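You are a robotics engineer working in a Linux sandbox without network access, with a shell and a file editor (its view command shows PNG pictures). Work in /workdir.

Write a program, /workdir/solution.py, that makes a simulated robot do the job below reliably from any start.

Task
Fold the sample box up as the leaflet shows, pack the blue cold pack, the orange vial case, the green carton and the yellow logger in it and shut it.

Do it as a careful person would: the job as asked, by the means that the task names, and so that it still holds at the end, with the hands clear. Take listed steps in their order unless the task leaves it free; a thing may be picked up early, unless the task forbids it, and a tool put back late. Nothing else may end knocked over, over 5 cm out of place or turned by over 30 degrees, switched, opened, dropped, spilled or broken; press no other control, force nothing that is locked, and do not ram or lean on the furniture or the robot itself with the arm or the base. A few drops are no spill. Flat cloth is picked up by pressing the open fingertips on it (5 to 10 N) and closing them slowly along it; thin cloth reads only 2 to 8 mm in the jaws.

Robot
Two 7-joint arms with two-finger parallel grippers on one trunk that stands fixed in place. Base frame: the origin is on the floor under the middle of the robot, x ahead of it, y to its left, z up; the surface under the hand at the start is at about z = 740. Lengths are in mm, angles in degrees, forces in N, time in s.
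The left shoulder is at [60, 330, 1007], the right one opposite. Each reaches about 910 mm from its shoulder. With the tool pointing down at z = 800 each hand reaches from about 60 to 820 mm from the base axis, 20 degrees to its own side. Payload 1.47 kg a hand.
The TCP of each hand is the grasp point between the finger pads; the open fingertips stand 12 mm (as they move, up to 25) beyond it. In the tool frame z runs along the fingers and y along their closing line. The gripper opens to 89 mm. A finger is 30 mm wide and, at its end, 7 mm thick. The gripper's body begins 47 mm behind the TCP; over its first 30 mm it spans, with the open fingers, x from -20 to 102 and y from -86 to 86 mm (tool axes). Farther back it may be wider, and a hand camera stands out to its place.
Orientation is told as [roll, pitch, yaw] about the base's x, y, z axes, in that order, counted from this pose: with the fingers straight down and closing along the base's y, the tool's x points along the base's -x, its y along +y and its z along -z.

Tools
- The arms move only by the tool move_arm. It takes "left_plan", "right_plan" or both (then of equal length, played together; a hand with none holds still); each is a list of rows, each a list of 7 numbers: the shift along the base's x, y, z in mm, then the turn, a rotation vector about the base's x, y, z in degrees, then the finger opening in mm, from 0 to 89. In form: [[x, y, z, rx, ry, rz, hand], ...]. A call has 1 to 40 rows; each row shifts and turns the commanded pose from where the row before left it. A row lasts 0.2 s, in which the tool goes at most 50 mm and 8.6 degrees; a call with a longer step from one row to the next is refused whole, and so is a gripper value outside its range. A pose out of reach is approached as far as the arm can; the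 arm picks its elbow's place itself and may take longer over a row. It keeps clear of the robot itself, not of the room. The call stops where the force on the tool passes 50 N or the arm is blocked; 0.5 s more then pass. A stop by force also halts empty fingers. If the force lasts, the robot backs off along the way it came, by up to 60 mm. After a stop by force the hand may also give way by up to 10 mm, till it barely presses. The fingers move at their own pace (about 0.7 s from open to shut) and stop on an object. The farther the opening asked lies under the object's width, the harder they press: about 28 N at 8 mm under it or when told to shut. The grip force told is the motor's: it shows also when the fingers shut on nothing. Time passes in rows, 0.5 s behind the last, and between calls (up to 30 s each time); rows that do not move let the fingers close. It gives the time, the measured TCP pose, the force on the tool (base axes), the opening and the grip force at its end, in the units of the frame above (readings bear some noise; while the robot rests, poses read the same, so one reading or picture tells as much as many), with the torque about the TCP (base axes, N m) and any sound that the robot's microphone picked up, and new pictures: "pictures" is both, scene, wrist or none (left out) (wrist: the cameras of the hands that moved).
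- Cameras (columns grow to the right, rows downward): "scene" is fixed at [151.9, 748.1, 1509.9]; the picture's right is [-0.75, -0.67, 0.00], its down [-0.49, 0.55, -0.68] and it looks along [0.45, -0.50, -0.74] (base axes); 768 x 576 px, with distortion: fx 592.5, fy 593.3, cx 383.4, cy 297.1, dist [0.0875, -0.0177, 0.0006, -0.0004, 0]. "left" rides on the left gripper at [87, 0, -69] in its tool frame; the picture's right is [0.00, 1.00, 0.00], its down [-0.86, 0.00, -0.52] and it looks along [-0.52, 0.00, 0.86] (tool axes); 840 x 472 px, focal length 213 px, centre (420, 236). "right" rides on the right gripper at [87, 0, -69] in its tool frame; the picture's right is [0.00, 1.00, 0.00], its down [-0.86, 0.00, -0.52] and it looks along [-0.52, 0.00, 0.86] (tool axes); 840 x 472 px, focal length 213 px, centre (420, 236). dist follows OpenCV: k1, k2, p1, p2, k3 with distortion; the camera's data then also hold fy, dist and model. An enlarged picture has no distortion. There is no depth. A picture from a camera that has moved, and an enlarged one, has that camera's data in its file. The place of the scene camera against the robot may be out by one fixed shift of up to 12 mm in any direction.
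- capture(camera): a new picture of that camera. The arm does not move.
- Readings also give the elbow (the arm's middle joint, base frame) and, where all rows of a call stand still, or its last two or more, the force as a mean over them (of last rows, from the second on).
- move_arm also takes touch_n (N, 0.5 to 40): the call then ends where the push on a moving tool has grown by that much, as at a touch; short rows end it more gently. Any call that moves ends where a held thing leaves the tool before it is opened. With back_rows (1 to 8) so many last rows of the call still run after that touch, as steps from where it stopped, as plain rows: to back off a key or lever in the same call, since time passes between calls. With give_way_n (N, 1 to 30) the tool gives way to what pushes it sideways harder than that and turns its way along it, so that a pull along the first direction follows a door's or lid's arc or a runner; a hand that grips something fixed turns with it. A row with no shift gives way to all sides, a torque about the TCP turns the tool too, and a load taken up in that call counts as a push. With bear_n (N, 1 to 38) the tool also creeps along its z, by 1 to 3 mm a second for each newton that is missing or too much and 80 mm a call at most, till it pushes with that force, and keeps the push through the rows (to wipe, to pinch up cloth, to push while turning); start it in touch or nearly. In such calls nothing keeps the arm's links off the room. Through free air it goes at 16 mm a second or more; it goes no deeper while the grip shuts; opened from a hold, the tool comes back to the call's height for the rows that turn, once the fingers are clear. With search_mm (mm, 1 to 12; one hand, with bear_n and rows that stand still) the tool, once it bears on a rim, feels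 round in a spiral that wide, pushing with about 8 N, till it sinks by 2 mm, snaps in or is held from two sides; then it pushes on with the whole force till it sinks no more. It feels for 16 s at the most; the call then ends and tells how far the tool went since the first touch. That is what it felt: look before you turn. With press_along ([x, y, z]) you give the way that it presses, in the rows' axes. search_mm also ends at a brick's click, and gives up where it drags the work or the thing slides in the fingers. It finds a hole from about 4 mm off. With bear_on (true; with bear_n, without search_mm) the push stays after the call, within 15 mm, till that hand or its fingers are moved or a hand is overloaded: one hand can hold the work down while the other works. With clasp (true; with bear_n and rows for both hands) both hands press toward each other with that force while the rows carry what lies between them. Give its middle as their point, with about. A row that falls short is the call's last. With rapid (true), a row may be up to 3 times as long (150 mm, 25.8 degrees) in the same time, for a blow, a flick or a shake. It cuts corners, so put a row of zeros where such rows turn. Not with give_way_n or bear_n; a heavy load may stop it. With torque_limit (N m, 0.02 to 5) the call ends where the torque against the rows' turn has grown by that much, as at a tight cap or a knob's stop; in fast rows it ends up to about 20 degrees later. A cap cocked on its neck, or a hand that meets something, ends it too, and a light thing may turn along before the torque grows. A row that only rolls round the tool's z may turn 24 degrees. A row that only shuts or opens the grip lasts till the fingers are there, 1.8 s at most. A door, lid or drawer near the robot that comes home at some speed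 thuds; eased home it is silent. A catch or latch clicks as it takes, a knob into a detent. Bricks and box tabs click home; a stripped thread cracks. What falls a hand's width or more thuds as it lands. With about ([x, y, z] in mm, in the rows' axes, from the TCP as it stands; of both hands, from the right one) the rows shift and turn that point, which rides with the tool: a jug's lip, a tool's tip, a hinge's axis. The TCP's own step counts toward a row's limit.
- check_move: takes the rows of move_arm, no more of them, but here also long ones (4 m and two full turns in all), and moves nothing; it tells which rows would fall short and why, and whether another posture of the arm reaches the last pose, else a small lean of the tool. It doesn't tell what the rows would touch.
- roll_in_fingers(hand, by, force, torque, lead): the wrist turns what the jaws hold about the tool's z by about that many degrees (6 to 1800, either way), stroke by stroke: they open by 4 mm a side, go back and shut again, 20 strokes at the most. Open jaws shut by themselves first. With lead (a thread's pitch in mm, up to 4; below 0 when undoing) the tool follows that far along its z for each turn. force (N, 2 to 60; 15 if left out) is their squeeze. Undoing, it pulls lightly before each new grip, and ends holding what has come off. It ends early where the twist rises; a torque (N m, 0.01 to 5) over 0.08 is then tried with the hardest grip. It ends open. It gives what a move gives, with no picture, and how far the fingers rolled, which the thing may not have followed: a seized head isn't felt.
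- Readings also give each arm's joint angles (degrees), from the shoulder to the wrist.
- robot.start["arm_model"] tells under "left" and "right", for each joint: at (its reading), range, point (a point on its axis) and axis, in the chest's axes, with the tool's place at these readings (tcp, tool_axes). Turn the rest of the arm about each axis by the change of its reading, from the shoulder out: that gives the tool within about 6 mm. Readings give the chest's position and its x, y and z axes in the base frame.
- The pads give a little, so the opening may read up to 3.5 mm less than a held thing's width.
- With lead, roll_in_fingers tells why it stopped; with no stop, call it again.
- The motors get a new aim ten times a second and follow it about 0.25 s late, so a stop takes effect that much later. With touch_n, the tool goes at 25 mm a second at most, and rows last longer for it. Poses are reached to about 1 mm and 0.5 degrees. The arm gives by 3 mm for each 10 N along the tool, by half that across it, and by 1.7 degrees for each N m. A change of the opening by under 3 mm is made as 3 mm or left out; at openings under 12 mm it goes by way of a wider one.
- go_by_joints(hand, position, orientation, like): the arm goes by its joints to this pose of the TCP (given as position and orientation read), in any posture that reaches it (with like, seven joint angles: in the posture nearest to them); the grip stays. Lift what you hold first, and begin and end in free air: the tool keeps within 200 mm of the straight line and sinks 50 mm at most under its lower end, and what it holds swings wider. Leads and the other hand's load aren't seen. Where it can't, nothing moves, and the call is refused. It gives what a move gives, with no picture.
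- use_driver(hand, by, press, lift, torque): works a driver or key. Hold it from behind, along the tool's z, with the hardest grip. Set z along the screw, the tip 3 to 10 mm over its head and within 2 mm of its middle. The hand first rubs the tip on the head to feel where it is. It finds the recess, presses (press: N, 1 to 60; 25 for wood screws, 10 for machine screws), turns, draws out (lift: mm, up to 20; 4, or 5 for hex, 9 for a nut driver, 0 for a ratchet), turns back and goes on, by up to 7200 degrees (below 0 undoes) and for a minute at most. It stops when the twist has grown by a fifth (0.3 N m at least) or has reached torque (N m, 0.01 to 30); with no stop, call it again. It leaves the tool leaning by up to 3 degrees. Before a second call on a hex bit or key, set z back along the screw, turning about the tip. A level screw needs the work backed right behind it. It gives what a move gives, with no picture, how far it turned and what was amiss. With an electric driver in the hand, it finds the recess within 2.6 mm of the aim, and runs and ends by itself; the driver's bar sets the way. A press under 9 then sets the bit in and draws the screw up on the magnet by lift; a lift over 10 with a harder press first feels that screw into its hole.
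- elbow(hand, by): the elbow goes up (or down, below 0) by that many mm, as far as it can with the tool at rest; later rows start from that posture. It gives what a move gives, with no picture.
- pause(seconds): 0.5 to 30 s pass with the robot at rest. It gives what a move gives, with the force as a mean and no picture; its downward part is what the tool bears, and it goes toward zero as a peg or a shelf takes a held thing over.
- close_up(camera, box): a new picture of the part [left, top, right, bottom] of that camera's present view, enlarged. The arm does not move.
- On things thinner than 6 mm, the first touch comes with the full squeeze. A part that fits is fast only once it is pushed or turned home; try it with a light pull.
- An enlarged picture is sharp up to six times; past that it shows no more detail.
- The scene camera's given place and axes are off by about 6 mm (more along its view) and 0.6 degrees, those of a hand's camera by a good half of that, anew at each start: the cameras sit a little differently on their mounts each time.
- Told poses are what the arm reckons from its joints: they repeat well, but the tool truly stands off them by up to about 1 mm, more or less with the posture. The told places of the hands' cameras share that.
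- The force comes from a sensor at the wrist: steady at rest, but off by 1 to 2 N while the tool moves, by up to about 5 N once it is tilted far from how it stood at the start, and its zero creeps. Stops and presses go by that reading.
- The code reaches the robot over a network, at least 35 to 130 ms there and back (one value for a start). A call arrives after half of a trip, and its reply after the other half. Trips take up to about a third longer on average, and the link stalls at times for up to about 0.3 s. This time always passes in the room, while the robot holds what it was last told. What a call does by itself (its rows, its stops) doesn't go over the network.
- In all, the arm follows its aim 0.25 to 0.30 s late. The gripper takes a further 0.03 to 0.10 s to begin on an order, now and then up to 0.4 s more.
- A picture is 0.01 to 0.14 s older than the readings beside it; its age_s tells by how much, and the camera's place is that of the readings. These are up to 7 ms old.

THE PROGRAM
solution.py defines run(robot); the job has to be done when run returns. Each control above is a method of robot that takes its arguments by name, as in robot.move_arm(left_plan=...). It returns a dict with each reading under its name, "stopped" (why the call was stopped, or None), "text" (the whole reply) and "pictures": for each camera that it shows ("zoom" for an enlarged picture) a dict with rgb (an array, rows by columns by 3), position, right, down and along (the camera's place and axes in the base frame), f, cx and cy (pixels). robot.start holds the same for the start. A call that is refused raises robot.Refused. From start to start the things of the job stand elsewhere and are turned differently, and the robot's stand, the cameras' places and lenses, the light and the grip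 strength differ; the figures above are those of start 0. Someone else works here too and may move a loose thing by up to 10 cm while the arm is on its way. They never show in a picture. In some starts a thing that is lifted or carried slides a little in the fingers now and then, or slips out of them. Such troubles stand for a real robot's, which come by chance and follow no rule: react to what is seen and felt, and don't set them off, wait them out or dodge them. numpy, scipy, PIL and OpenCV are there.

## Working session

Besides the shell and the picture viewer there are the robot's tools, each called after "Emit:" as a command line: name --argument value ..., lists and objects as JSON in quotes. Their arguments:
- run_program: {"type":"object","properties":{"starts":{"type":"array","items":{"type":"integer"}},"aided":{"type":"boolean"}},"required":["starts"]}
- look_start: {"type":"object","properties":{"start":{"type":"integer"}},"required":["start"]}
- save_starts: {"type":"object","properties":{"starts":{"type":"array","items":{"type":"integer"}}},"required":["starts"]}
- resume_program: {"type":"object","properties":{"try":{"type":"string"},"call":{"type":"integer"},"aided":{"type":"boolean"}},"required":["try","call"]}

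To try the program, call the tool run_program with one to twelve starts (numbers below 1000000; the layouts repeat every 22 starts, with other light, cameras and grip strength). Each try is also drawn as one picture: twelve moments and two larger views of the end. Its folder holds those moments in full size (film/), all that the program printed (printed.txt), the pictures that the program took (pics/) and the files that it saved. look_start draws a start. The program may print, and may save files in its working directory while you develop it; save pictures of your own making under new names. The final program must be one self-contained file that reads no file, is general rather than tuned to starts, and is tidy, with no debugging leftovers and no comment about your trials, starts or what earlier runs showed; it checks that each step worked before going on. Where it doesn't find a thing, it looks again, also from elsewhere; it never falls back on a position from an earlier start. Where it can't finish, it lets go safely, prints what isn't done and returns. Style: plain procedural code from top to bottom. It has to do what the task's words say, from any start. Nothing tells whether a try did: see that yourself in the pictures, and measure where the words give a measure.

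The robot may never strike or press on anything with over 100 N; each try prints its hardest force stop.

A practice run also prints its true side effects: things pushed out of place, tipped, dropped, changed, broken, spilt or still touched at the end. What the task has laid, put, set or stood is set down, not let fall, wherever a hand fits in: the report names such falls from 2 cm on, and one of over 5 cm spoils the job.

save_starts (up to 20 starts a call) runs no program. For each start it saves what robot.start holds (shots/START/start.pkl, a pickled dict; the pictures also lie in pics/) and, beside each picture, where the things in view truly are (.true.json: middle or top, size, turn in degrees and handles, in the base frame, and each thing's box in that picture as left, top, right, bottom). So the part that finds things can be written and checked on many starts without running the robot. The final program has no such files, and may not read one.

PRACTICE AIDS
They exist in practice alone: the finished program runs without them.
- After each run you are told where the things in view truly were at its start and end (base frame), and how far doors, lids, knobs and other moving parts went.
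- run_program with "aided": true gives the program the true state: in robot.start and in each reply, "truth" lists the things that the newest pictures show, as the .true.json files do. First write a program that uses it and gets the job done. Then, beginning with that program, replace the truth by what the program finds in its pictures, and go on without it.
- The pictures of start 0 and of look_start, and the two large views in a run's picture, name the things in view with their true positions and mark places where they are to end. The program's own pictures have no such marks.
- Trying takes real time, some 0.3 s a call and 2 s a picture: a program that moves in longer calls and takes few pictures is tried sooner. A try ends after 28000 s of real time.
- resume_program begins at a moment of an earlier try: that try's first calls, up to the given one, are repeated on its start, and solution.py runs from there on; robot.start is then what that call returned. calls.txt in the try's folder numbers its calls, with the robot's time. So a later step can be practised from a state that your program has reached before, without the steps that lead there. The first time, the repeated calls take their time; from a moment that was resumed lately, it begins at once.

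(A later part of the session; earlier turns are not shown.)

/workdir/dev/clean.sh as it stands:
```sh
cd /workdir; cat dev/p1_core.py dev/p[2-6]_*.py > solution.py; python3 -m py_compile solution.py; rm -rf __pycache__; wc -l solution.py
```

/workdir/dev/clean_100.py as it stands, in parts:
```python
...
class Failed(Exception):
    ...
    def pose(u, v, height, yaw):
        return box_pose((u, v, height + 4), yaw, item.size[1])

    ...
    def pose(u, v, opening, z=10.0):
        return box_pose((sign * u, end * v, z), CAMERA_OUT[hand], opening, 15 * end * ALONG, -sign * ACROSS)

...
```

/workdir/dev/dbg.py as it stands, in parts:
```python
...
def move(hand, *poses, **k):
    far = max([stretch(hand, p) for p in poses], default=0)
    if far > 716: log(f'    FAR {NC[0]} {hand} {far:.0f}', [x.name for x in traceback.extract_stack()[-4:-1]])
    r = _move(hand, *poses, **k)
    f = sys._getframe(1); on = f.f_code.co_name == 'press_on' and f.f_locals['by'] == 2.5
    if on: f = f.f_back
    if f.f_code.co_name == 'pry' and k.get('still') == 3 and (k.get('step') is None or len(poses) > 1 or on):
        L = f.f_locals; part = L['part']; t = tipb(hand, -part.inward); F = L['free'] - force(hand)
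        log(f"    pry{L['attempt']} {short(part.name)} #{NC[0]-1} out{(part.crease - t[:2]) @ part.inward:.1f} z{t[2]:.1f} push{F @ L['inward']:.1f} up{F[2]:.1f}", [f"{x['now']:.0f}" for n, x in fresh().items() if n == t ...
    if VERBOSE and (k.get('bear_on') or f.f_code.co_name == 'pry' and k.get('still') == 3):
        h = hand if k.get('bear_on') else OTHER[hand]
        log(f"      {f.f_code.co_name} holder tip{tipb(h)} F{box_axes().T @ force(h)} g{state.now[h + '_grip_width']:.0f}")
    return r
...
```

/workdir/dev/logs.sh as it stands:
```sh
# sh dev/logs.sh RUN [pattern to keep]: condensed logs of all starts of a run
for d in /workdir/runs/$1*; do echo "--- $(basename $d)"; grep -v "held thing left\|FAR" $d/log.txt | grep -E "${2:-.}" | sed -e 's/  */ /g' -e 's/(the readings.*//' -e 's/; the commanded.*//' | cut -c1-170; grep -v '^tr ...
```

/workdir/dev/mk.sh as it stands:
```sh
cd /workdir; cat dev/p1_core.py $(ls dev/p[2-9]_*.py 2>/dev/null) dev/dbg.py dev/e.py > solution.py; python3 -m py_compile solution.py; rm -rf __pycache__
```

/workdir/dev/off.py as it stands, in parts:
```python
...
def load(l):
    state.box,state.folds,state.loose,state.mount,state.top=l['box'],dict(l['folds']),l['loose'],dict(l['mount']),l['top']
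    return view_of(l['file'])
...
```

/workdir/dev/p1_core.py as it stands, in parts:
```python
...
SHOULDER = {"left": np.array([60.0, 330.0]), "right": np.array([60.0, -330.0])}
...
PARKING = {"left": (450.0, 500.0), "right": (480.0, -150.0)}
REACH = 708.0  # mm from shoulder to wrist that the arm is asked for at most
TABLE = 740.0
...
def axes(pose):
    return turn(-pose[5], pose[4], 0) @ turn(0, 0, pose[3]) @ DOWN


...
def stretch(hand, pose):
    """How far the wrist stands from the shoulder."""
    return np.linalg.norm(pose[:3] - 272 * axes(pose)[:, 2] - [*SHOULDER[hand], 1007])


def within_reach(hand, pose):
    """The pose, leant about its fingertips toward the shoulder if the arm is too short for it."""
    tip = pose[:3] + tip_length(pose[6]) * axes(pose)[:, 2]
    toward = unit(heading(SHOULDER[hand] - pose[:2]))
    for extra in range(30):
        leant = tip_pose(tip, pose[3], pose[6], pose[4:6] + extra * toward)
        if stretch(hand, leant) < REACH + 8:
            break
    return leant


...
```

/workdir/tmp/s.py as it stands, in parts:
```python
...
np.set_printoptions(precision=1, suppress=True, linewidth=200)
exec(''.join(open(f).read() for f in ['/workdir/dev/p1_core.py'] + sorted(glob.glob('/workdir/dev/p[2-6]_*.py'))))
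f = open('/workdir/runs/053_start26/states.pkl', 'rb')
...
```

```bash
cd /workdir && python3 - <<'EOF'
p='dev/p1_core.py'; s=open(p).read()
s=s.replace('REACH = 708.0  # mm','REACH = 640.0  # mm')
s=s.replace('''    """How far the wrist stands from the shoulder."""
    return np.linalg.norm(pose[:3] - 272 * axes(pose)[:, 2] - [*SHOULDER[hand], 1007])
''','''    """How far the wrist, 247 mm behind the TCP and 76 mm beside the tool's axis, stands from the shoulder."""
    back = -axes(pose)[:, 2]
    arm = pose[:3] + 247 * back - [*SHOULDER[hand], 1007]
    return np.hypot(arm @ back, np.linalg.norm(np.cross(arm, back)) - 76)
''')
s=s.replace('if stretch(hand, leant) < REACH + 8:','if stretch(hand, leant) < REACH:')
open(p,'w').write(s)
p='dev/dbg.py'; s=open(p).read()
s=s.replace('if far > 716:','if far > 640:')
open(p,'w').write(s)
EOF
grep -n "REACH\|stretch(" dev/p*.py
cat > tmp/reach2.py <<'EOF'
import json, glob, numpy as np
np.set_printoptions(precision=2, suppress=True, linewidth=200)
O = {}; exec(open('/workdir/dev/clean_100.py').read(), O)
N = {}; exec(''.join(open(f).read() for f in sorted(glob.glob('/workdir/dev/p[1-6]_*.py'))), N)
def both(tag, box, hand, f):
    out = []
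    for G in (O, N):
        G['state'].box = np.array(box, float); p = f(G); s = G['stretch'](hand, p)
        out.append(f"s{s:.0f} slant{0.3 * (s / G['REACH']) ** 2:.3f} short{np.clip(s - G['REACH'], 0, 35):.0f} lean{G['within_reach'](hand, p)[4:6].round()}")
    print(tag, box, *out, sep=' | ')
for box in ((525, 232, 0), (550, 212, 0), (560, 240, 0)):
    both('base R', box, 'right', lambda G: G['holder']('right', 0, -50))
    both('base L', box, 'left', lambda G: G['holder']('left', 0, 58, lean=12))
    both('lid R', (box[0], box[1] - 120, 0), 'right', lambda G: G['holder']('right', 0, 168))
for s in range(20):
    T = {}
    for f in glob.glob(f'/workdir/shots/{s}/pics/*.true.json'):
        for t in json.load(open(f))['things']: T[t['name']] = t
    b = T['sample box']; box = (*b['centre'][:2], b['yaw']); facing = 1 if box[2] < 90 else -1
    turned = 90 * (facing - 1) - 0.5 * N['wrap'](box[2], 180)
    both(f'first {s}', box, 'right', lambda G: G['holder']('right', 0, -50 * facing, turned=turned))
EOF
python3 tmp/reach2.py
```

```text
dev/p1_core.py:27:REACH = 640.0  # mm from shoulder to wrist that the arm is asked for at most
dev/p1_core.py:127:def stretch(hand, pose):
dev/p1_core.py:140:        if stretch(hand, leant) < REACH:
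dev/p3_things.py:36:        if stretch("right", pose) < REACH:
dev/p4_fold.py:16:    slant = 0.3 * unit(heading(SHOULDER[hand] - pose[:2])) * (stretch(hand, pose) / REACH) ** 2
dev/p4_fold.py:179:        short = np.clip(stretch("right", holder("right", 0, -50 * facing, turned=turned)) - REACH, 0, 35)
base R | (525, 232, 0) | s605 slant0.219 short0 lean[  0. -25.] | s539 slant0.213 short0 lean[  0. -25.]
base L | (525, 232, 0) | s468 slant0.131 short0 lean[ 0. 12.] | s390 slant0.111 short0 lean[ 0. 12.]
lid R | (525, 112, 0) | s672 slant0.270 short0 lean[  0. -25.] | s607 slant0.270 short0 lean[  0. -25.]
base R | (550, 212, 0) | s612 slant0.224 short0 lean[  0. -25.] | s545 slant0.218 short0 lean[  0. -25.]
base L | (550, 212, 0) | s492 slant0.145 short0 lean[ 0. 12.] | s415 slant0.126 short0 lean[ 0. 12.]
lid R | (550, 92, 0) | s676 slant0.273 short0 lean[  0. -25.] | s610 slant0.273 short0 lean[  0. -25.]
base R | (560, 240, 0) | s637 slant0.243 short0 lean[  0. -25.] | s571 slant0.238 short0 lean[  0. -25.]
base L | (560, 240, 0) | s503 slant0.151 short0 lean[ 0. 12.] | s425 slant0.132 short0 lean[ 0. 12.]
lid R | (560, 120, 0) | s702 slant0.295 short0 lean[  0. -25.] | s637 slant0.297 short0 lean[  0. -25.]
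first 0 | (603.0, 249.0, 14.0) | s700 slant0.294 short0 lean[  3. -25.] | s631 slant0.292 short0 lean[  3. -25.]
first 1 | (634.0, 112.0, 21.0) | s673 slant0.271 short0 lean[  5. -25.] | s599 slant0.263 short0 lean[  5. -25.]
first 2 | (575.0, 99.0, 14.0) | s600 slant0.216 short0 lean[  3. -25.] | s528 slant0.204 short0 lean[  3. -25.]
first 3 | (503.0, 209.0, 8.0) | s586 slant0.206 short0 lean[  2. -25.] | s518 slant0.197 short0 lean[  2. -25.]
first 4 | (542.0, 142.0, -6.0) | s557 slant0.185 short0 lean[ -1. -25.] | s489 slant0.175 short0 lean[ -1. -25.]
first 5 | (613.0, 224.0, 36.0) | s736 slant0.324 short28 lean[  4. -27.] | s663 slant0.322 short23 lean[  3. -28.]
first 6 | (602.0, 100.0, -9.0) | s584 slant0.204 short0 lean[ -2. -25.] | s515 slant0.194 short0 lean[ -2. -25.]
first 7 | (563.0, 126.0, 142.0) | s525 slant0.165 short0 lean[ -8. -24.] | s462 slant0.156 short0 lean[ -8. -24.]
first 8 | (478.0, 212.0, 36.0) | s619 slant0.229 short0 lean[  8. -24.] | s547 slant0.219 short0 lean[  8. -24.]
first 9 | (533.0, 197.0, 3.0) | s595 slant0.212 short0 lean[  1. -25.] | s527 slant0.203 short0 lean[  1. -25.]
first 10 | (598.0, 76.0, -5.0) | s577 slant0.199 short0 lean[ -1. -25.] | s507 slant0.188 short0 lean[ -1. -25.]
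first 11 | (650.0, 103.0, 34.0) | s709 slant0.301 short1 lean[  7. -24.] | s634 slant0.294 short0 lean[  7. -24.]
first 12 | (644.0, 158.0, 12.0) | s684 slant0.280 short0 lean[  3. -25.] | s613 slant0.275 short0 lean[  3. -25.]
first 13 | (614.0, 238.0, 6.0) | s689 slant0.284 short0 lean[  1. -25.] | s621 slant0.282 short0 lean[  1. -25.]
first 14 | (596.0, 205.0, 24.0) | s689 slant0.284 short0 lean[  5. -24.] | s617 slant0.279 short0 lean[  5. -24.]
first 15 | (618.0, 61.0, 14.0) | s625 slant0.234 short0 lean[  3. -25.] | s552 slant0.223 short0 lean[  3. -25.]
first 16 | (579.0, 56.0, -31.0) | s511 slant0.156 short0 lean[ -7. -24.] | s445 slant0.145 short0 lean[ -7. -24.]
first 17 | (562.0, 330.0, 0.0) | s698 slant0.292 short0 lean[  0. -25.] | s633 slant0.293 short0 lean[  0. -25.]
first 18 | (639.0, 51.0, 29.0) | s671 slant0.269 short0 lean[  6. -24.] | s595 slant0.260 short0 lean[  6. -24.]
first 19 | (496.0, 255.0, -2.0) | s596 slant0.212 short0 lean[ -0. -25.] | s531 slant0.206 short0 lean[ -0. -25.]
```

```bash
cd /workdir && sh dev/mk.sh && tail -3 solution.py
```

```text
    for t, (at, packed) in zip(THINGS, here['things']): t.at, t.packed = at if at is None or len(at) == 6 else lying_flat(t, at, at[2]), packed
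    del STEPS[:here['step']]
    _run(robot)
```

Emit:
run_program --starts '[220,222,226,103,104,225]' --aided true

```text
start 220: the program ran to its end; ended at 753 s after 381 calls; force stops 0; side effects: none; picture: runs/102_start220/film.png
truly, at the start (base frame, mm): sample box middle [604.0, 249.0, 741.0], turned 14.0 degrees; blue cold pack middle [544.0, -255.0, 750.0], turned 129.0 degrees; sample box inside top [603.0, 251.0, 743.0], turned 14.0 degrees; orange vial case middle [453.0, -21.0, 751.0], turned 39.0 degrees; green carton middle [608.0, -47.0, 751.0], turned -112.0 degrees; yellow logger middle [711.0, 16.0, 749.0], turned 68.0 degrees; sample box left back ear middle [453.0, 322.0, 741.0], turned to 0.0 degrees (shut 90.0, open 0.0); sample box left side middle [479.0, 218.0, 741.0], turned to 0.0 degrees (shut 90.0, open 0.0); sample box left lid wing middle [437.0, 428.0, 741.0], turned to 0.0 degrees (shut 90.0, open 0.0); sample box back wall middle [577.0, 354.0, 741.0], turned to -0.0 degrees (shut 90.0, open 0.0); sample box left front ear middle [506.0, 113.0, 741.0], turned to -0.0 degrees (shut 90.0, open 0.0); sample box lid middle [552.0, 454.0, 741.0], turned to 0.0 degrees (shut 90.0, open 0.0); sample box front wall middle [630.0, 144.0, 741.0], turned to -0.0 degrees (shut 90.0, open 0.0); sample box wall top middle [637.0, 115.0, 741.0], turned to -0.0 degrees (shut 90.0, open 0.0); sample box right back ear middle [701.0, 385.0, 741.0], turned to 0.0 degrees (shut 90.0, open 0.0); sample box lid flap middle [528.0, 549.0, 741.0], turned to 0.0 degrees (shut 90.0, open 0.0)
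truly, at the end (base frame, mm): sample box middle [524.0, 104.0, 741.0], turned 0.0 degrees; blue cold pack middle [485.0, 134.0, 753.0], turned -179.0 degrees; sample box inside top [524.0, 105.0, 743.0], turned 0.0 degrees; yellow logger middle [569.0, 140.0, 752.0], turned 90.0 degrees; sample box wall top middle [525.0, 25.0, 794.0], turned to 92.1 degrees (shut 90.0, open 0.0); sample box front wall middle [525.0, 22.0, 768.0], turned to 89.5 degrees (shut 90.0, open 0.0); sample box inner wall middle [525.0, 29.0, 768.0], turned to 87.1 degrees (shut 90.0, open 0.0); sample box lid flap middle [525.0, 33.0, 771.0], turned to 87.0 degrees (shut 90.0, open 0.0); sample box right front ear middle [597.0, 26.0, 768.0], turned to 89.6 degrees (shut 90.0, open 0.0); sample box lid middle [524.0, 111.0, 794.0], turned to 92.8 degrees (shut 90.0, open 0.0); sample box left lid wing middle [430.0, 107.0, 774.0], turned to 98.8 degrees (shut 90.0, open 0.0); sample box left side middle [423.0, 103.0, 768.0], turned to 90.2 degrees (shut 90.0, open 0.0); sample box right lid wing middle [619.0, 108.0, 774.0], turned to 95.8 degrees (shut 90.0, open 0.0); sample box right side middle [626.0, 104.0, 768.0], turned to 90.0 degrees (shut 90.0, open 0.0); sample box left back ear middle [452.0, 181.0, 768.0], turned to 89.5 degrees (shut 90.0, open 0.0); sample box back wall middle [524.0, 186.0, 768.0], turned to 87.7 degrees (shut 90.0, open 0.0)
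truly, parts that move: sample box left back ear turns from 90 (shut) to 0 (open) degrees: 0 at the start, -64.8 to 159.3 on the way, 89.5 at the end; sample box left side turns from 90 (shut) to 0 (open) degrees: 0 at the start, 0 to 156.6 on the way, 90.2 at the end; sample box left lid wing turns from 90 (shut) to 0 (open) degrees: 0 at the start, 0 to 165.9 on the way, 98.8 at the end; sample box back wall turns from 90 (shut) to 0 (open) degrees: -0 at the start, -0.6 to 90.5 on the way, 87.7 at the end; sample box left front ear turns from 90 (shut) to 0 (open) degrees: -0 at the start, -64.8 to 158.8 on the way, 89.6 at the end; sample box lid turns from 90 (shut) to 0 (open) degrees: 0 at the start, -0.3 to 92.8 on the way, 92.8 at the end; sample box front wall turns from 90 (shut) to 0 (open) degrees: -0 at the start, -0 to 90.6 on the way, 89.5 at the end; sample box wall top turns from 90 (shut) to 0 (open) degrees: -0 at the start, -0 to 98 on the way, 92.1 at the end
The box is folded, packed and shut.

start 222: the program ran to its end; ended at 754 s after 363 calls; force stops 0; side effects: none; picture: runs/102_start222/film.png
truly, at the start (base frame, mm): sample box middle [575.0, 99.0, 741.0], turned 14.0 degrees; blue cold pack middle [610.0, -240.0, 750.0], turned -127.0 degrees; sample box inside top [575.0, 101.0, 743.0], turned 14.0 degrees; orange vial case middle [466.0, -117.0, 751.0], turned 153.0 degrees; green carton middle [722.0, -162.0, 751.0], turned -172.0 degrees; yellow logger middle [777.0, -251.0, 749.0], turned -8.0 degrees; sample box left back ear middle [425.0, 173.0, 741.0], turned to 0.0 degrees (shut 90.0, open 0.0); sample box left side middle [451.0, 69.0, 741.0], turned to 0.0 degrees (shut 90.0, open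 0.0); sample box back wall middle [550.0, 204.0, 741.0], turned to -0.0 degrees (shut 90.0, open 0.0); sample box left lid wing middle [410.0, 280.0, 741.0], turned to 0.0 degrees (shut 90.0, open 0.0); sample box left front ear middle [477.0, -36.0, 741.0], turned to -0.0 degrees (shut 90.0, open 0.0); sample box lid middle [525.0, 304.0, 741.0], turned to -0.0 degrees (shut 90.0, open 0.0); sample box front wall middle [601.0, -6.0, 741.0], turned to -0.0 degrees (shut 90.0, open 0.0); sample box wall top middle [609.0, -35.0, 741.0], turned to -0.0 degrees (shut 90.0, open 0.0); sample box inner wall middle [616.0, -63.0, 741.0], turned to -0.0 degrees (shut 90.0, open 0.0); sample box right back ear middle [674.0, 234.0, 741.0], turned to 0.0 degrees (shut 90.0, open 0.0)
truly, at the end (base frame, mm): sample box middle [525.0, 102.0, 741.0], turned 0.0 degrees; blue cold pack middle [485.0, 133.0, 753.0], turned -179.0 degrees; sample box inside top [525.0, 104.0, 743.0], turned 0.0 degrees; green carton middle [484.0, 72.0, 754.0], turned -180.0 degrees; yellow logger middle [569.0, 137.0, 752.0], turned -90.0 degrees; sample box wall top middle [526.0, 23.0, 794.0], turned to 92.7 degrees (shut 90.0, open 0.0); sample box front wall middle [526.0, 20.0, 768.0], turned to 89.5 degrees (shut 90.0, open 0.0); sample box inner wall middle [526.0, 27.0, 768.0], turned to 86.5 degrees (shut 90.0, open 0.0); sample box lid flap middle [526.0, 32.0, 770.0], turned to 86.5 degrees (shut 90.0, open 0.0); sample box lid middle [525.0, 109.0, 793.0], turned to 93.2 degrees (shut 90.0, open 0.0); sample box left lid wing middle [431.0, 105.0, 773.0], turned to 99.2 degrees (shut 90.0, open 0.0); sample box left side middle [424.0, 101.0, 768.0], turned to 90.2 degrees (shut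 90.0, open 0.0); sample box right lid wing middle [620.0, 106.0, 773.0], turned to 95.0 degrees (shut 90.0, open 0.0); sample box right side middle [627.0, 102.0, 768.0], turned to 90.2 degrees (shut 90.0, open 0.0); sample box left back ear middle [453.0, 180.0, 768.0], turned to 90.3 degrees (shut 90.0, open 0.0); sample box back wall middle [525.0, 184.0, 768.0], turned to 87.8 degrees (shut 90.0, open 0.0)
truly, parts that move: sample box left back ear turns from 90 (shut) to 0 (open) degrees: 0 at the start, -61.8 to 160 on the way, 90.3 at the end; sample box left side turns from 90 (shut) to 0 (open) degrees: 0 at the start, 0 to 155.7 on the way, 90.2 at the end; sample box back wall turns from 90 (shut) to 0 (open) degrees: -0 at the start, -0.3 to 90.5 on the way, 87.8 at the end; sample box left lid wing turns from 90 (shut) to 0 (open) degrees: 0 at the start, -0.1 to 166.6 on the way, 99.2 at the end; sample box left front ear turns from 90 (shut) to 0 (open) degrees: -0 at the start, -61.8 to 158.3 on the way, 89.6 at the end; sample box lid turns from 90 (shut) to 0 (open) degrees: -0 at the start, -0.2 to 93.2 on the way, 93.2 at the end; sample box front wall turns from 90 (shut) to 0 (open) degrees: -0 at the start, -0 to 90.6 on the way, 89.5 at the end; sample box wall top turns from 90 (shut) to 0 (open) degrees: -0 at the start, -0 to 98.4 on the way, 92.7 at the end
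The box is folded, packed and shut.

start 226: the program ran to its end; ended at 708 s after 362 calls; force stops 0; side effects: none; picture: runs/102_start226/film.png
truly, at the start (base frame, mm): sample box middle [602.0, 100.0, 741.0], turned -9.0 degrees; blue cold pack middle [828.0, -143.0, 750.0], turned 28.0 degrees; sample box inside top [602.0, 102.0, 743.0], turned -9.0 degrees; orange vial case middle [685.0, -290.0, 751.0], turned -59.0 degrees; green carton middle [605.0, -155.0, 751.0], turned -139.0 degrees; yellow logger middle [840.0, -252.0, 749.0], turned 118.0 degrees; sample box inner wall middle [576.0, -66.0, 741.0], turned to -0.0 degrees (shut 90.0, open 0.0); sample box left side middle [475.0, 119.0, 741.0], turned to 0.0 degrees (shut 90.0, open 0.0); sample box wall top middle [581.0, -37.0, 741.0], turned to -0.0 degrees (shut 90.0, open 0.0); sample box left back ear middle [491.0, 226.0, 741.0], turned to 0.0 degrees (shut 90.0, open 0.0); sample box left front ear middle [459.0, 13.0, 741.0], turned to -0.0 degrees (shut 90.0, open 0.0); sample box front wall middle [585.0, -7.0, 741.0], turned to -0.0 degrees (shut 90.0, open 0.0); sample box back wall middle [618.0, 207.0, 741.0], turned to -0.0 degrees (shut 90.0, open 0.0); sample box left lid wing middle [518.0, 330.0, 741.0], turned to 0.0 degrees (shut 90.0, open 0.0); sample box right front ear middle [712.0, -26.0, 741.0], turned to -0.0 degrees (shut 90.0, open 0.0); sample box lid middle [634.0, 309.0, 741.0], turned to 0.0 degrees (shut 90.0, open 0.0)
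truly, at the end (base frame, mm): sample box middle [548.0, 80.0, 741.0], turned 0.0 degrees; blue cold pack middle [507.0, 111.0, 753.0], turned 0.0 degrees; sample box inside top [548.0, 82.0, 743.0], turned 0.0 degrees; orange vial case middle [587.0, 52.0, 754.0], turned 0.0 degrees; yellow logger middle [589.0, 115.0, 752.0], turned 90.0 degrees; sample box wall top middle [548.0, 2.0, 794.0], turned to 92.9 degrees (shut 90.0, open 0.0); sample box front wall middle [548.0, -2.0, 768.0], turned to 89.5 degrees (shut 90.0, open 0.0); sample box inner wall middle [548.0, 5.0, 768.0], turned to 86.3 degrees (shut 90.0, open 0.0); sample box lid flap middle [548.0, 10.0, 768.0], turned to 86.0 degrees (shut 90.0, open 0.0); sample box lid middle [548.0, 87.0, 792.0], turned to 93.8 degrees (shut 90.0, open 0.0); sample box left side middle [447.0, 80.0, 768.0], turned to 90.3 degrees (shut 90.0, open 0.0); sample box left lid wing middle [454.0, 84.0, 772.0], turned to 98.2 degrees (shut 90.0, open 0.0); sample box right lid wing middle [643.0, 85.0, 772.0], turned to 94.6 degrees (shut 90.0, open 0.0); sample box right side middle [649.0, 80.0, 768.0], turned to 90.3 degrees (shut 90.0, open 0.0); sample box left back ear middle [476.0, 158.0, 768.0], turned to 89.5 degrees (shut 90.0, open 0.0); sample box back wall middle [548.0, 163.0, 768.0], turned to 87.7 degrees (shut 90.0, open 0.0)
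truly, parts that move: sample box inner wall turns from 90 (shut) to 0 (open) degrees: -0 at the start, -0 to 108.6 on the way, 86.3 at the end; sample box left side turns from 90 (shut) to 0 (open) degrees: 0 at the start, 0 to 156.4 on the way, 90.3 at the end; sample box wall top turns from 90 (shut) to 0 (open) degrees: -0 at the start, -0 to 98.4 on the way, 92.9 at the end; sample box left back ear turns from 90 (shut) to 0 (open) degrees: 0 at the start, -64.1 to 159 on the way, 89.5 at the end; sample box left front ear turns from 90 (shut) to 0 (open) degrees: -0 at the start, -64.1 to 160.6 on the way, 89.6 at the end; sample box front wall turns from 90 (shut) to 0 (open) degrees: -0 at the start, -0.1 to 90.6 on the way, 89.5 at the end; sample box back wall turns from 90 (shut) to 0 (open) degrees: -0 at the start, -0.4 to 90.5 on the way, 87.7 at the end; sample box left lid wing turns from 90 (shut) to 0 (open) degrees: 0 at the start, -0.8 to 165.4 on the way, 98.2 at the end
The box is folded, packed and shut.

start 103: the program ran to its end; ended at 725 s after 366 calls; force stops 0; side effects: none; picture: runs/102_start103/film.png
truly, at the start (base frame, mm): sample box middle [618.0, 61.0, 741.0], turned 14.0 degrees; blue cold pack middle [573.0, -275.0, 750.0], turned -154.0 degrees; sample box inside top [618.0, 63.0, 743.0], turned 14.0 degrees; orange vial case middle [832.0, -109.0, 751.0], turned 53.0 degrees; green carton middle [712.0, -212.0, 751.0], turned -51.0 degrees; yellow logger middle [678.0, -340.0, 749.0], turned -115.0 degrees; sample box left back ear middle [468.0, 134.0, 741.0], turned to 0.0 degrees (shut 90.0, open 0.0); sample box left side middle [494.0, 30.0, 741.0], turned to 0.0 degrees (shut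 90.0, open 0.0); sample box left lid wing middle [453.0, 241.0, 741.0], turned to 0.0 degrees (shut 90.0, open 0.0); sample box back wall middle [592.0, 166.0, 741.0], turned to -0.0 degrees (shut 90.0, open 0.0); sample box lid middle [568.0, 266.0, 741.0], turned to 0.0 degrees (shut 90.0, open 0.0); sample box left front ear middle [520.0, -74.0, 741.0], turned to -0.0 degrees (shut 90.0, open 0.0); sample box front wall middle [644.0, -44.0, 741.0], turned to -0.0 degrees (shut 90.0, open 0.0); sample box inner wall middle [659.0, -102.0, 741.0], turned to -0.0 degrees (shut 90.0, open 0.0); sample box lid flap middle [544.0, 362.0, 741.0], turned to 0.0 degrees (shut 90.0, open 0.0); sample box wall top middle [652.0, -73.0, 741.0], turned to -0.0 degrees (shut 90.0, open 0.0)
truly, at the end (base frame, mm): sample box middle [524.0, 101.0, 741.0], turned 0.0 degrees; blue cold pack middle [483.0, 132.0, 753.0], turned -180.0 degrees; sample box inside top [524.0, 103.0, 743.0], turned 0.0 degrees; green carton middle [479.0, 70.0, 754.0], turned 0.0 degrees; yellow logger middle [568.0, 136.0, 752.0], turned -90.0 degrees; sample box wall top middle [523.0, 22.0, 794.0], turned to 92.4 degrees (shut 90.0, open 0.0); sample box front wall middle [523.0, 19.0, 768.0], turned to 89.5 degrees (shut 90.0, open 0.0); sample box inner wall middle [523.0, 26.0, 768.0], turned to 86.8 degrees (shut 90.0, open 0.0); sample box lid flap middle [523.0, 31.0, 770.0], turned to 86.8 degrees (shut 90.0, open 0.0); sample box lid middle [524.0, 108.0, 793.0], turned to 93.0 degrees (shut 90.0, open 0.0); sample box left lid wing middle [430.0, 105.0, 773.0], turned to 99.6 degrees (shut 90.0, open 0.0); sample box left side middle [422.0, 101.0, 768.0], turned to 90.5 degrees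 (shut 90.0, open 0.0); sample box right lid wing middle [618.0, 105.0, 773.0], turned to 96.1 degrees (shut 90.0, open 0.0); sample box right side middle [625.0, 101.0, 768.0], turned to 90.3 degrees (shut 90.0, open 0.0); sample box left back ear middle [452.0, 180.0, 768.0], turned to 89.6 degrees (shut 90.0, open 0.0); sample box back wall middle [524.0, 184.0, 768.0], turned to 87.7 degrees (shut 90.0, open 0.0)
truly, parts that move: sample box left back ear turns from 90 (shut) to 0 (open) degrees: 0 at the start, -65.1 to 158.7 on the way, 89.6 at the end; sample box left side turns from 90 (shut) to 0 (open) degrees: 0 at the start, 0 to 156.8 on the way, 90.5 at the end; sample box left lid wing turns from 90 (shut) to 0 (open) degrees: 0 at the start, -0.1 to 167.3 on the way, 99.6 at the end; sample box back wall turns from 90 (shut) to 0 (open) degrees: -0 at the start, -0.2 to 90.5 on the way, 87.7 at the end; sample box lid turns from 90 (shut) to 0 (open) degrees: 0 at the start, -0.2 to 93 on the way, 93 at the end; sample box left front ear turns from 90 (shut) to 0 (open) degrees: -0 at the start, -65.1 to 158.8 on the way, 89.6 at the end; sample box front wall turns from 90 (shut) to 0 (open) degrees: -0 at the start, -0 to 90.6 on the way, 89.5 at the end; sample box inner wall turns from 90 (shut) to 0 (open) degrees: -0 at the start, -0 to 110.1 on the way, 86.8 at the end
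The box is folded, packed and shut.

start 104: the program ran to its end; ended at 735 s after 362 calls; force stops 0; side effects: none; picture: runs/102_start104/film.png
truly, at the start (base frame, mm): sample box middle [579.0, 56.0, 741.0], turned -31.0 degrees; blue cold pack middle [673.0, -195.0, 750.0], turned -113.0 degrees; sample box inside top [579.0, 57.0, 743.0], turned -31.0 degrees; orange vial case middle [776.0, -221.0, 751.0], turned -175.0 degrees; green carton middle [776.0, -100.0, 751.0], turned -72.0 degrees; yellow logger middle [524.0, -207.0, 749.0], turned -61.0 degrees; sample box left side middle [468.0, 121.0, 741.0], turned to 0.0 degrees (shut 90.0, open 0.0); sample box left front ear middle [414.0, 29.0, 741.0], turned to -0.0 degrees (shut 90.0, open 0.0); sample box left back ear middle [524.0, 214.0, 741.0], turned to 0.0 degrees (shut 90.0, open 0.0); sample box front wall middle [523.0, -37.0, 741.0], turned to -0.0 degrees (shut 90.0, open 0.0); sample box back wall middle [634.0, 149.0, 741.0], turned to -0.0 degrees (shut 90.0, open 0.0); sample box wall top middle [508.0, -63.0, 741.0], turned to -0.0 degrees (shut 90.0, open 0.0); sample box inner wall middle [493.0, -88.0, 741.0], turned to -0.0 degrees (shut 90.0, open 0.0); sample box left lid wing middle [587.0, 300.0, 741.0], turned to 0.0 degrees (shut 90.0, open 0.0); sample box lid middle [687.0, 237.0, 741.0], turned to 0.0 degrees (shut 90.0, open 0.0); sample box right side middle [689.0, -10.0, 741.0], turned to 0.0 degrees (shut 90.0, open 0.0)
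truly, at the end (base frame, mm): sample box middle [521.0, 103.0, 741.0], turned 1.0 degrees; blue cold pack middle [480.0, 134.0, 753.0], turned -179.0 degrees; sample box inside top [521.0, 105.0, 743.0], turned 1.0 degrees; orange vial case middle [563.0, 77.0, 754.0], turned -178.0 degrees; green carton middle [478.0, 72.0, 754.0], turned 1.0 degrees; sample box wall top middle [523.0, 25.0, 794.0], turned to 92.6 degrees (shut 90.0, open 0.0); sample box front wall middle [523.0, 21.0, 768.0], turned to 89.5 degrees (shut 90.0, open 0.0); sample box inner wall middle [523.0, 29.0, 768.0], turned to 86.7 degrees (shut 90.0, open 0.0); sample box lid flap middle [523.0, 33.0, 771.0], turned to 86.8 degrees (shut 90.0, open 0.0); sample box lid middle [521.0, 110.0, 794.0], turned to 92.9 degrees (shut 90.0, open 0.0); sample box left lid wing middle [428.0, 105.0, 773.0], turned to 99.9 degrees (shut 90.0, open 0.0); sample box left side middle [420.0, 101.0, 768.0], turned to 90.3 degrees (shut 90.0, open 0.0); sample box right lid wing middle [616.0, 109.0, 773.0], turned to 95.7 degrees (shut 90.0, open 0.0); sample box right side middle [623.0, 105.0, 768.0], turned to 90.4 degrees (shut 90.0, open 0.0); sample box left back ear middle [448.0, 180.0, 768.0], turned to 89.7 degrees (shut 90.0, open 0.0); sample box back wall middle [520.0, 186.0, 768.0], turned to 87.7 degrees (shut 90.0, open 0.0)
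truly, parts that move: sample box left side turns from 90 (shut) to 0 (open) degrees: 0 at the start, 0 to 157.6 on the way, 90.3 at the end; sample box left front ear turns from 90 (shut) to 0 (open) degrees: -0 at the start, -67.7 to 158.8 on the way, 89.6 at the end; sample box left back ear turns from 90 (shut) to 0 (open) degrees: 0 at the start, -67.7 to 159.7 on the way, 89.7 at the end; sample box front wall turns from 90 (shut) to 0 (open) degrees: -0 at the start, -0 to 90.6 on the way, 89.5 at the end; sample box back wall turns from 90 (shut) to 0 (open) degrees: -0 at the start, -0.5 to 90.5 on the way, 87.7 at the end; sample box wall top turns from 90 (shut) to 0 (open) degrees: -0 at the start, -0 to 98.3 on the way, 92.6 at the end; sample box inner wall turns from 90 (shut) to 0 (open) degrees: -0 at the start, -0 to 108.9 on the way, 86.7 at the end; sample box left lid wing turns from 90 (shut) to 0 (open) degrees: 0 at the start, -0.2 to 167.7 on the way, 99.9 at the end
The box is folded, packed and shut.

start 225: the program ran to its end; ended at 744 s after 379 calls; force stops 0; side effects: none; picture: runs/102_start225/film.png
truly, at the start (base frame, mm): sample box middle [613.0, 224.0, 741.0], turned 36.0 degrees; blue cold pack middle [447.0, 39.0, 750.0], turned -171.0 degrees; sample box inside top [612.0, 226.0, 743.0], turned 36.0 degrees; orange vial case middle [512.0, -199.0, 751.0], turned -123.0 degrees; green carton middle [469.0, -68.0, 751.0], turned -95.0 degrees; yellow logger middle [583.0, -95.0, 749.0], turned -79.0 degrees; sample box left back ear middle [446.0, 236.0, 741.0], turned to 0.0 degrees (shut 90.0, open 0.0); sample box left side middle [510.0, 149.0, 741.0], turned to 0.0 degrees (shut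 90.0, open 0.0); sample box back wall middle [549.0, 312.0, 741.0], turned to -0.0 degrees (shut 90.0, open 0.0); sample box left lid wing middle [392.0, 329.0, 741.0], turned to 0.0 degrees (shut 90.0, open 0.0); sample box lid middle [489.0, 395.0, 741.0], turned to 0.0 degrees (shut 90.0, open 0.0); sample box left front ear middle [573.0, 62.0, 741.0], turned to -0.0 degrees (shut 90.0, open 0.0); sample box front wall middle [677.0, 137.0, 741.0], turned to -0.0 degrees (shut 90.0, open 0.0); sample box right back ear middle [653.0, 387.0, 741.0], turned to 0.0 degrees (shut 90.0, open 0.0); sample box wall top middle [695.0, 113.0, 741.0], turned to -0.0 degrees (shut 90.0, open 0.0); sample box right side middle [717.0, 300.0, 741.0], turned to 0.0 degrees (shut 90.0, open 0.0)
truly, at the end (base frame, mm): sample box middle [519.0, 98.0, 741.0], turned 1.0 degrees; blue cold pack middle [479.0, 130.0, 753.0], turned -179.0 degrees; sample box inside top [519.0, 100.0, 743.0], turned 1.0 degrees; sample box wall top middle [520.0, 19.0, 794.0], turned to 92.5 degrees (shut 90.0, open 0.0); sample box front wall middle [520.0, 16.0, 768.0], turned to 89.5 degrees (shut 90.0, open 0.0); sample box inner wall middle [520.0, 23.0, 768.0], turned to 86.7 degrees (shut 90.0, open 0.0); sample box lid flap middle [520.0, 28.0, 770.0], turned to 86.7 degrees (shut 90.0, open 0.0); sample box lid middle [519.0, 105.0, 793.0], turned to 93.1 degrees (shut 90.0, open 0.0); sample box left lid wing middle [425.0, 101.0, 773.0], turned to 98.3 degrees (shut 90.0, open 0.0); sample box left side middle [418.0, 97.0, 768.0], turned to 90.2 degrees (shut 90.0, open 0.0); sample box right lid wing middle [614.0, 103.0, 773.0], turned to 96.9 degrees (shut 90.0, open 0.0); sample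 box right side middle [620.0, 99.0, 768.0], turned to 90.3 degrees (shut 90.0, open 0.0); sample box left back ear middle [446.0, 176.0, 768.0], turned to 89.5 degrees (shut 90.0, open 0.0); sample box back wall middle [518.0, 181.0, 768.0], turned to 87.7 degrees (shut 90.0, open 0.0); sample box right back ear middle [590.0, 177.0, 768.0], turned to 89.5 degrees (shut 90.0, open 0.0)
truly, parts that move: sample box left back ear turns from 90 (shut) to 0 (open) degrees: 0 at the start, -63.1 to 157.3 on the way, 89.5 at the end; sample box left side turns from 90 (shut) to 0 (open) degrees: 0 at the start, 0 to 156.1 on the way, 90.2 at the end; sample box back wall turns from 90 (shut) to 0 (open) degrees: -0 at the start, -0.1 to 90.5 on the way, 87.7 at the end; sample box left lid wing turns from 90 (shut) to 0 (open) degrees: 0 at the start, 0 to 165.3 on the way, 98.3 at the end; sample box lid turns from 90 (shut) to 0 (open) degrees: 0 at the start, 0 to 93.1 on the way, 93.1 at the end; sample box left front ear turns from 90 (shut) to 0 (open) degrees: -0 at the start, -63.1 to 159.1 on the way, 89.6 at the end; sample box front wall turns from 90 (shut) to 0 (open) degrees: -0 at the start, -0 to 90.6 on the way, 89.5 at the end; sample box right back ear turns from 90 (shut) to 0 (open) degrees: 0 at the start, -68.3 to 157.6 on the way, 89.5 at the end
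The box is folded, packed and shut.
```

```bash
cd /workdir && sh dev/clean.sh; sh dev/logs.sh 102 "STOP|FAILED|RECOVER|LOST|TEXT|== (1|2|3|5|7|13) |ASKEW|BAD"
```

```text
1499 solution.py
--- 102_start103
 LOST o #25 in carry w32.3 f0.0 tip[ 58. -214.9 41.8]
#66 t123 == 1 box[543.4 236.6 0.1] 
#78 t158 == 2 box[545.4 237.7 0. ] 
#92 t195 == 3 box[544.8 237.7 0.8] NbE-36 NfE-36 NS93 FbE-36 FfE-36 FS93
#130 t276 == 5 box[548.2 235.4 0.3] NbE92 NfE92 NS88 FbE91 FfE90 FS90
#183 t375 == 7 box[547. 235.7 0.4] 
#366 t725 == 13 box[523.2 99.2 0.1] b88 f90 inner87 NbE90 NfE90 NW100 NS90 lid93 flap87 FbE90 FfE90 FW96 FS90 top92
The box is folded, packed and shut.
--- 102_start104
#62 t123 == 1 box[541. 235.9 0.7] 
#74 t158 == 2 box[543.1 236.5 0.6] 
#89 t194 == 3 box[541.5 237.2 1.4] NbE-37 NfE-38 NS94 FbE-37 FfE-37 FS94
#127 t275 == 5 box[547.4 237.3 1.4] NbE92 NfE92 NS88 FbE92 FfE91 FS90
#177 t368 == 7 box[545.9 238.7 1.7] 
#362 t735 == 13 box[520.2 102.3 1.4] b88 f90 inner87 NbE90 NfE90 NW100 NS90 lid93 flap87 FbE90 FfE90 FW96 FS90 top93
The box is folded, packed and shut.
--- 102_start220
 LOST o #23 in take w52.9 f0.0 tip[-210. -224.7 15. ]
#66 t118 == 1 box[543.3 236. 0.2] 
#78 t154 == 2 box[544.4 236.3 0.2] 
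#101 t204 == 3 box[543.3 237. 1.1] NbE-36 NfE-36 NS93 FbE-37 FfE-37 FS94
#139 t284 == 5 box[547.5 236.4 0.5] NbE92 NfE91 NS88 FbE90 FfE89 FS89
 look#141 r BAD n132/238 a[0 0] err[ 5.1 -1.2 -1.7] FS98/89 NS83/88
 look#153 r BAD n119/223 a[0 0] err[ 5.6 -1.5 -1.8] FS100/89 f3/-0 NS82/88
#197 t395 == 7 box[546.6 237.9 0.6] 
#381 t753 == 13 box[523.4 103.3 0.5] b88 f90 inner87 NbE90 NfE90 NW99 NS90 lid93 flap87 FbE90 FfE90 FW96 FS90 top92
The box is folded, packed and shut.
--- 102_start222
#51 t109 == 1 box[543.4 237.3 -0.1] 
#63 t144 == 2 box[544.7 237.8 0. ] 
#79 t184 == 3 box[543.2 238.6 1.1] NbE-34 NfE-34 NS92 FbE-31 FfE-31 FS92
#117 t266 == 5 box[549.3 238.8 0.5] NbE93 NfE92 NS89 FbE92 FfE92 FS89
#178 t381 == 7 box[548. 239.5 0.6] 
#363 t754 == 13 box[524.8 101.3 0.4] b88 f90 inner86 NbE90 NfE90 NW99 NS90 lid93 flap86 FbE91 FfE90 FW95 FS90 top93
The box is folded, packed and shut.
--- 102_start225
#51 t104 == 1 box[544.1 236.9 0.9] 
#63 t138 == 2 box[545.6 237.5 0.9] 
#78 t176 == 3 box[543.8 238.1 1.7] NbE-34 NfE-34 NS93 FbE-37 FfE-37 FS93
#116 t256 == 5 box[548.6 237.1 1.4] NbE90 NfE91 NS88 FbE91 FfE91 FS90
#170 t356 == 7 box[548.5 238.5 2.1] 
 LOST y #324 in carry w26.4 f0.0 tip[ 29.7 -147.8 37.3]
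#379 t744 == 13 box[519. 98. 0.9] b88 f90 inner87 NbE90 NfE90 NW98 NS90 lid93 flap87 FbE90 FfE90 FW97 FS90 top92
The box is folded, packed and shut.
--- 102_start226
#62 t119 == 1 box[568.2 217.4 0.1] 
#74 t152 == 2 box[570.1 218.4 0.2] 
#88 t187 == 3 box[567.3 219.2 1.2] NbE-35 NfE-35 NS93 FbE-39 FfE-39 FS94
#126 t266 == 5 box[572.6 219.6 0.6] NbE92 NfE92 NS88 FbE91 FfE91 FS90
#178 t357 == 7 box[571. 220. 0.8] 
#362 t708 == 13 box[546.8 79. 0.4] b88 f90 inner86 NbE90 NfE90 NW98 NS90 lid94 flap86 FbE90 FfE90 FW95 FS90 top93
The box is folded, packed and shut.
```

```bash
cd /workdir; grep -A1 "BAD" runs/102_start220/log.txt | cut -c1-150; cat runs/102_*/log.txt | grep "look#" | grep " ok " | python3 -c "
import sys,re,numpy as np
E=[];Q=[]
for l in sys.stdin:
    m=re.search(r'n(\d+)/(\d+) .*err\[([^\]]*)\]',l)
    if m: E.append([float(x) for x in m[3].split()]); Q.append(int(m[1])/int(m[2]))
E=np.array(E);Q=np.array(Q);print(len(E),'max abs',abs(E).max(0),'95%',np.percentile(abs(E),95,axis=0),'share low',np.sort(Q)[:8].round(2))
"; diff solution.py dev/clean_100.py; awk 'length>120' solution.py
```

```text
  look#141 r BAD n132/238 a[0 0] err[ 5.1 -1.2 -1.7] FS98/89 NS83/88
  look#143 r ok n178/295 a[0 0] err[ 2.8 -0.8 -1.3] FS96/89 NS85/88
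--
  look#153 r BAD n119/223 a[0 0] err[ 5.6 -1.5 -1.8] FS100/89 f3/-0 NS82/88
  look#153 r ok n166/219 a[0 0] err[-0.7  0.4  0.2] FS89/89 f5/-0 NS91/88
226 max abs [5.5 2.8 1.3] 95% [1.8 2.  0.4] share low [0.6  0.66 0.67 0.7  0.71 0.72 0.72 0.72]
27c27
< REACH = 640.0  # mm from shoulder to wrist that the arm is asked for at most
---
> REACH = 708.0  # mm from shoulder to wrist that the arm is asked for at most
128,131c128,129
<     """How far the wrist, 247 mm behind the TCP and 76 mm beside the tool's axis, stands from the shoulder."""
<     back = -axes(pose)[:, 2]
<     arm = pose[:3] + 247 * back - [*SHOULDER[hand], 1007]
<     return np.hypot(arm @ back, np.linalg.norm(np.cross(arm, back)) - 76)
---
>     """How far the wrist stands from the shoulder."""
>     return np.linalg.norm(pose[:3] - 272 * axes(pose)[:, 2] - [*SHOULDER[hand], 1007])
140c138
<         if stretch(hand, leant) < REACH:
---
>         if stretch(hand, leant) < REACH + 8:
```

```bash
cd /workdir && mkdir -p dev/bak15 && cp dev/p*.py dev/bak15/ && cp solution.py dev/clean_103.py && grep -c "DEV ONLY" solution.py
```

```text
0
```

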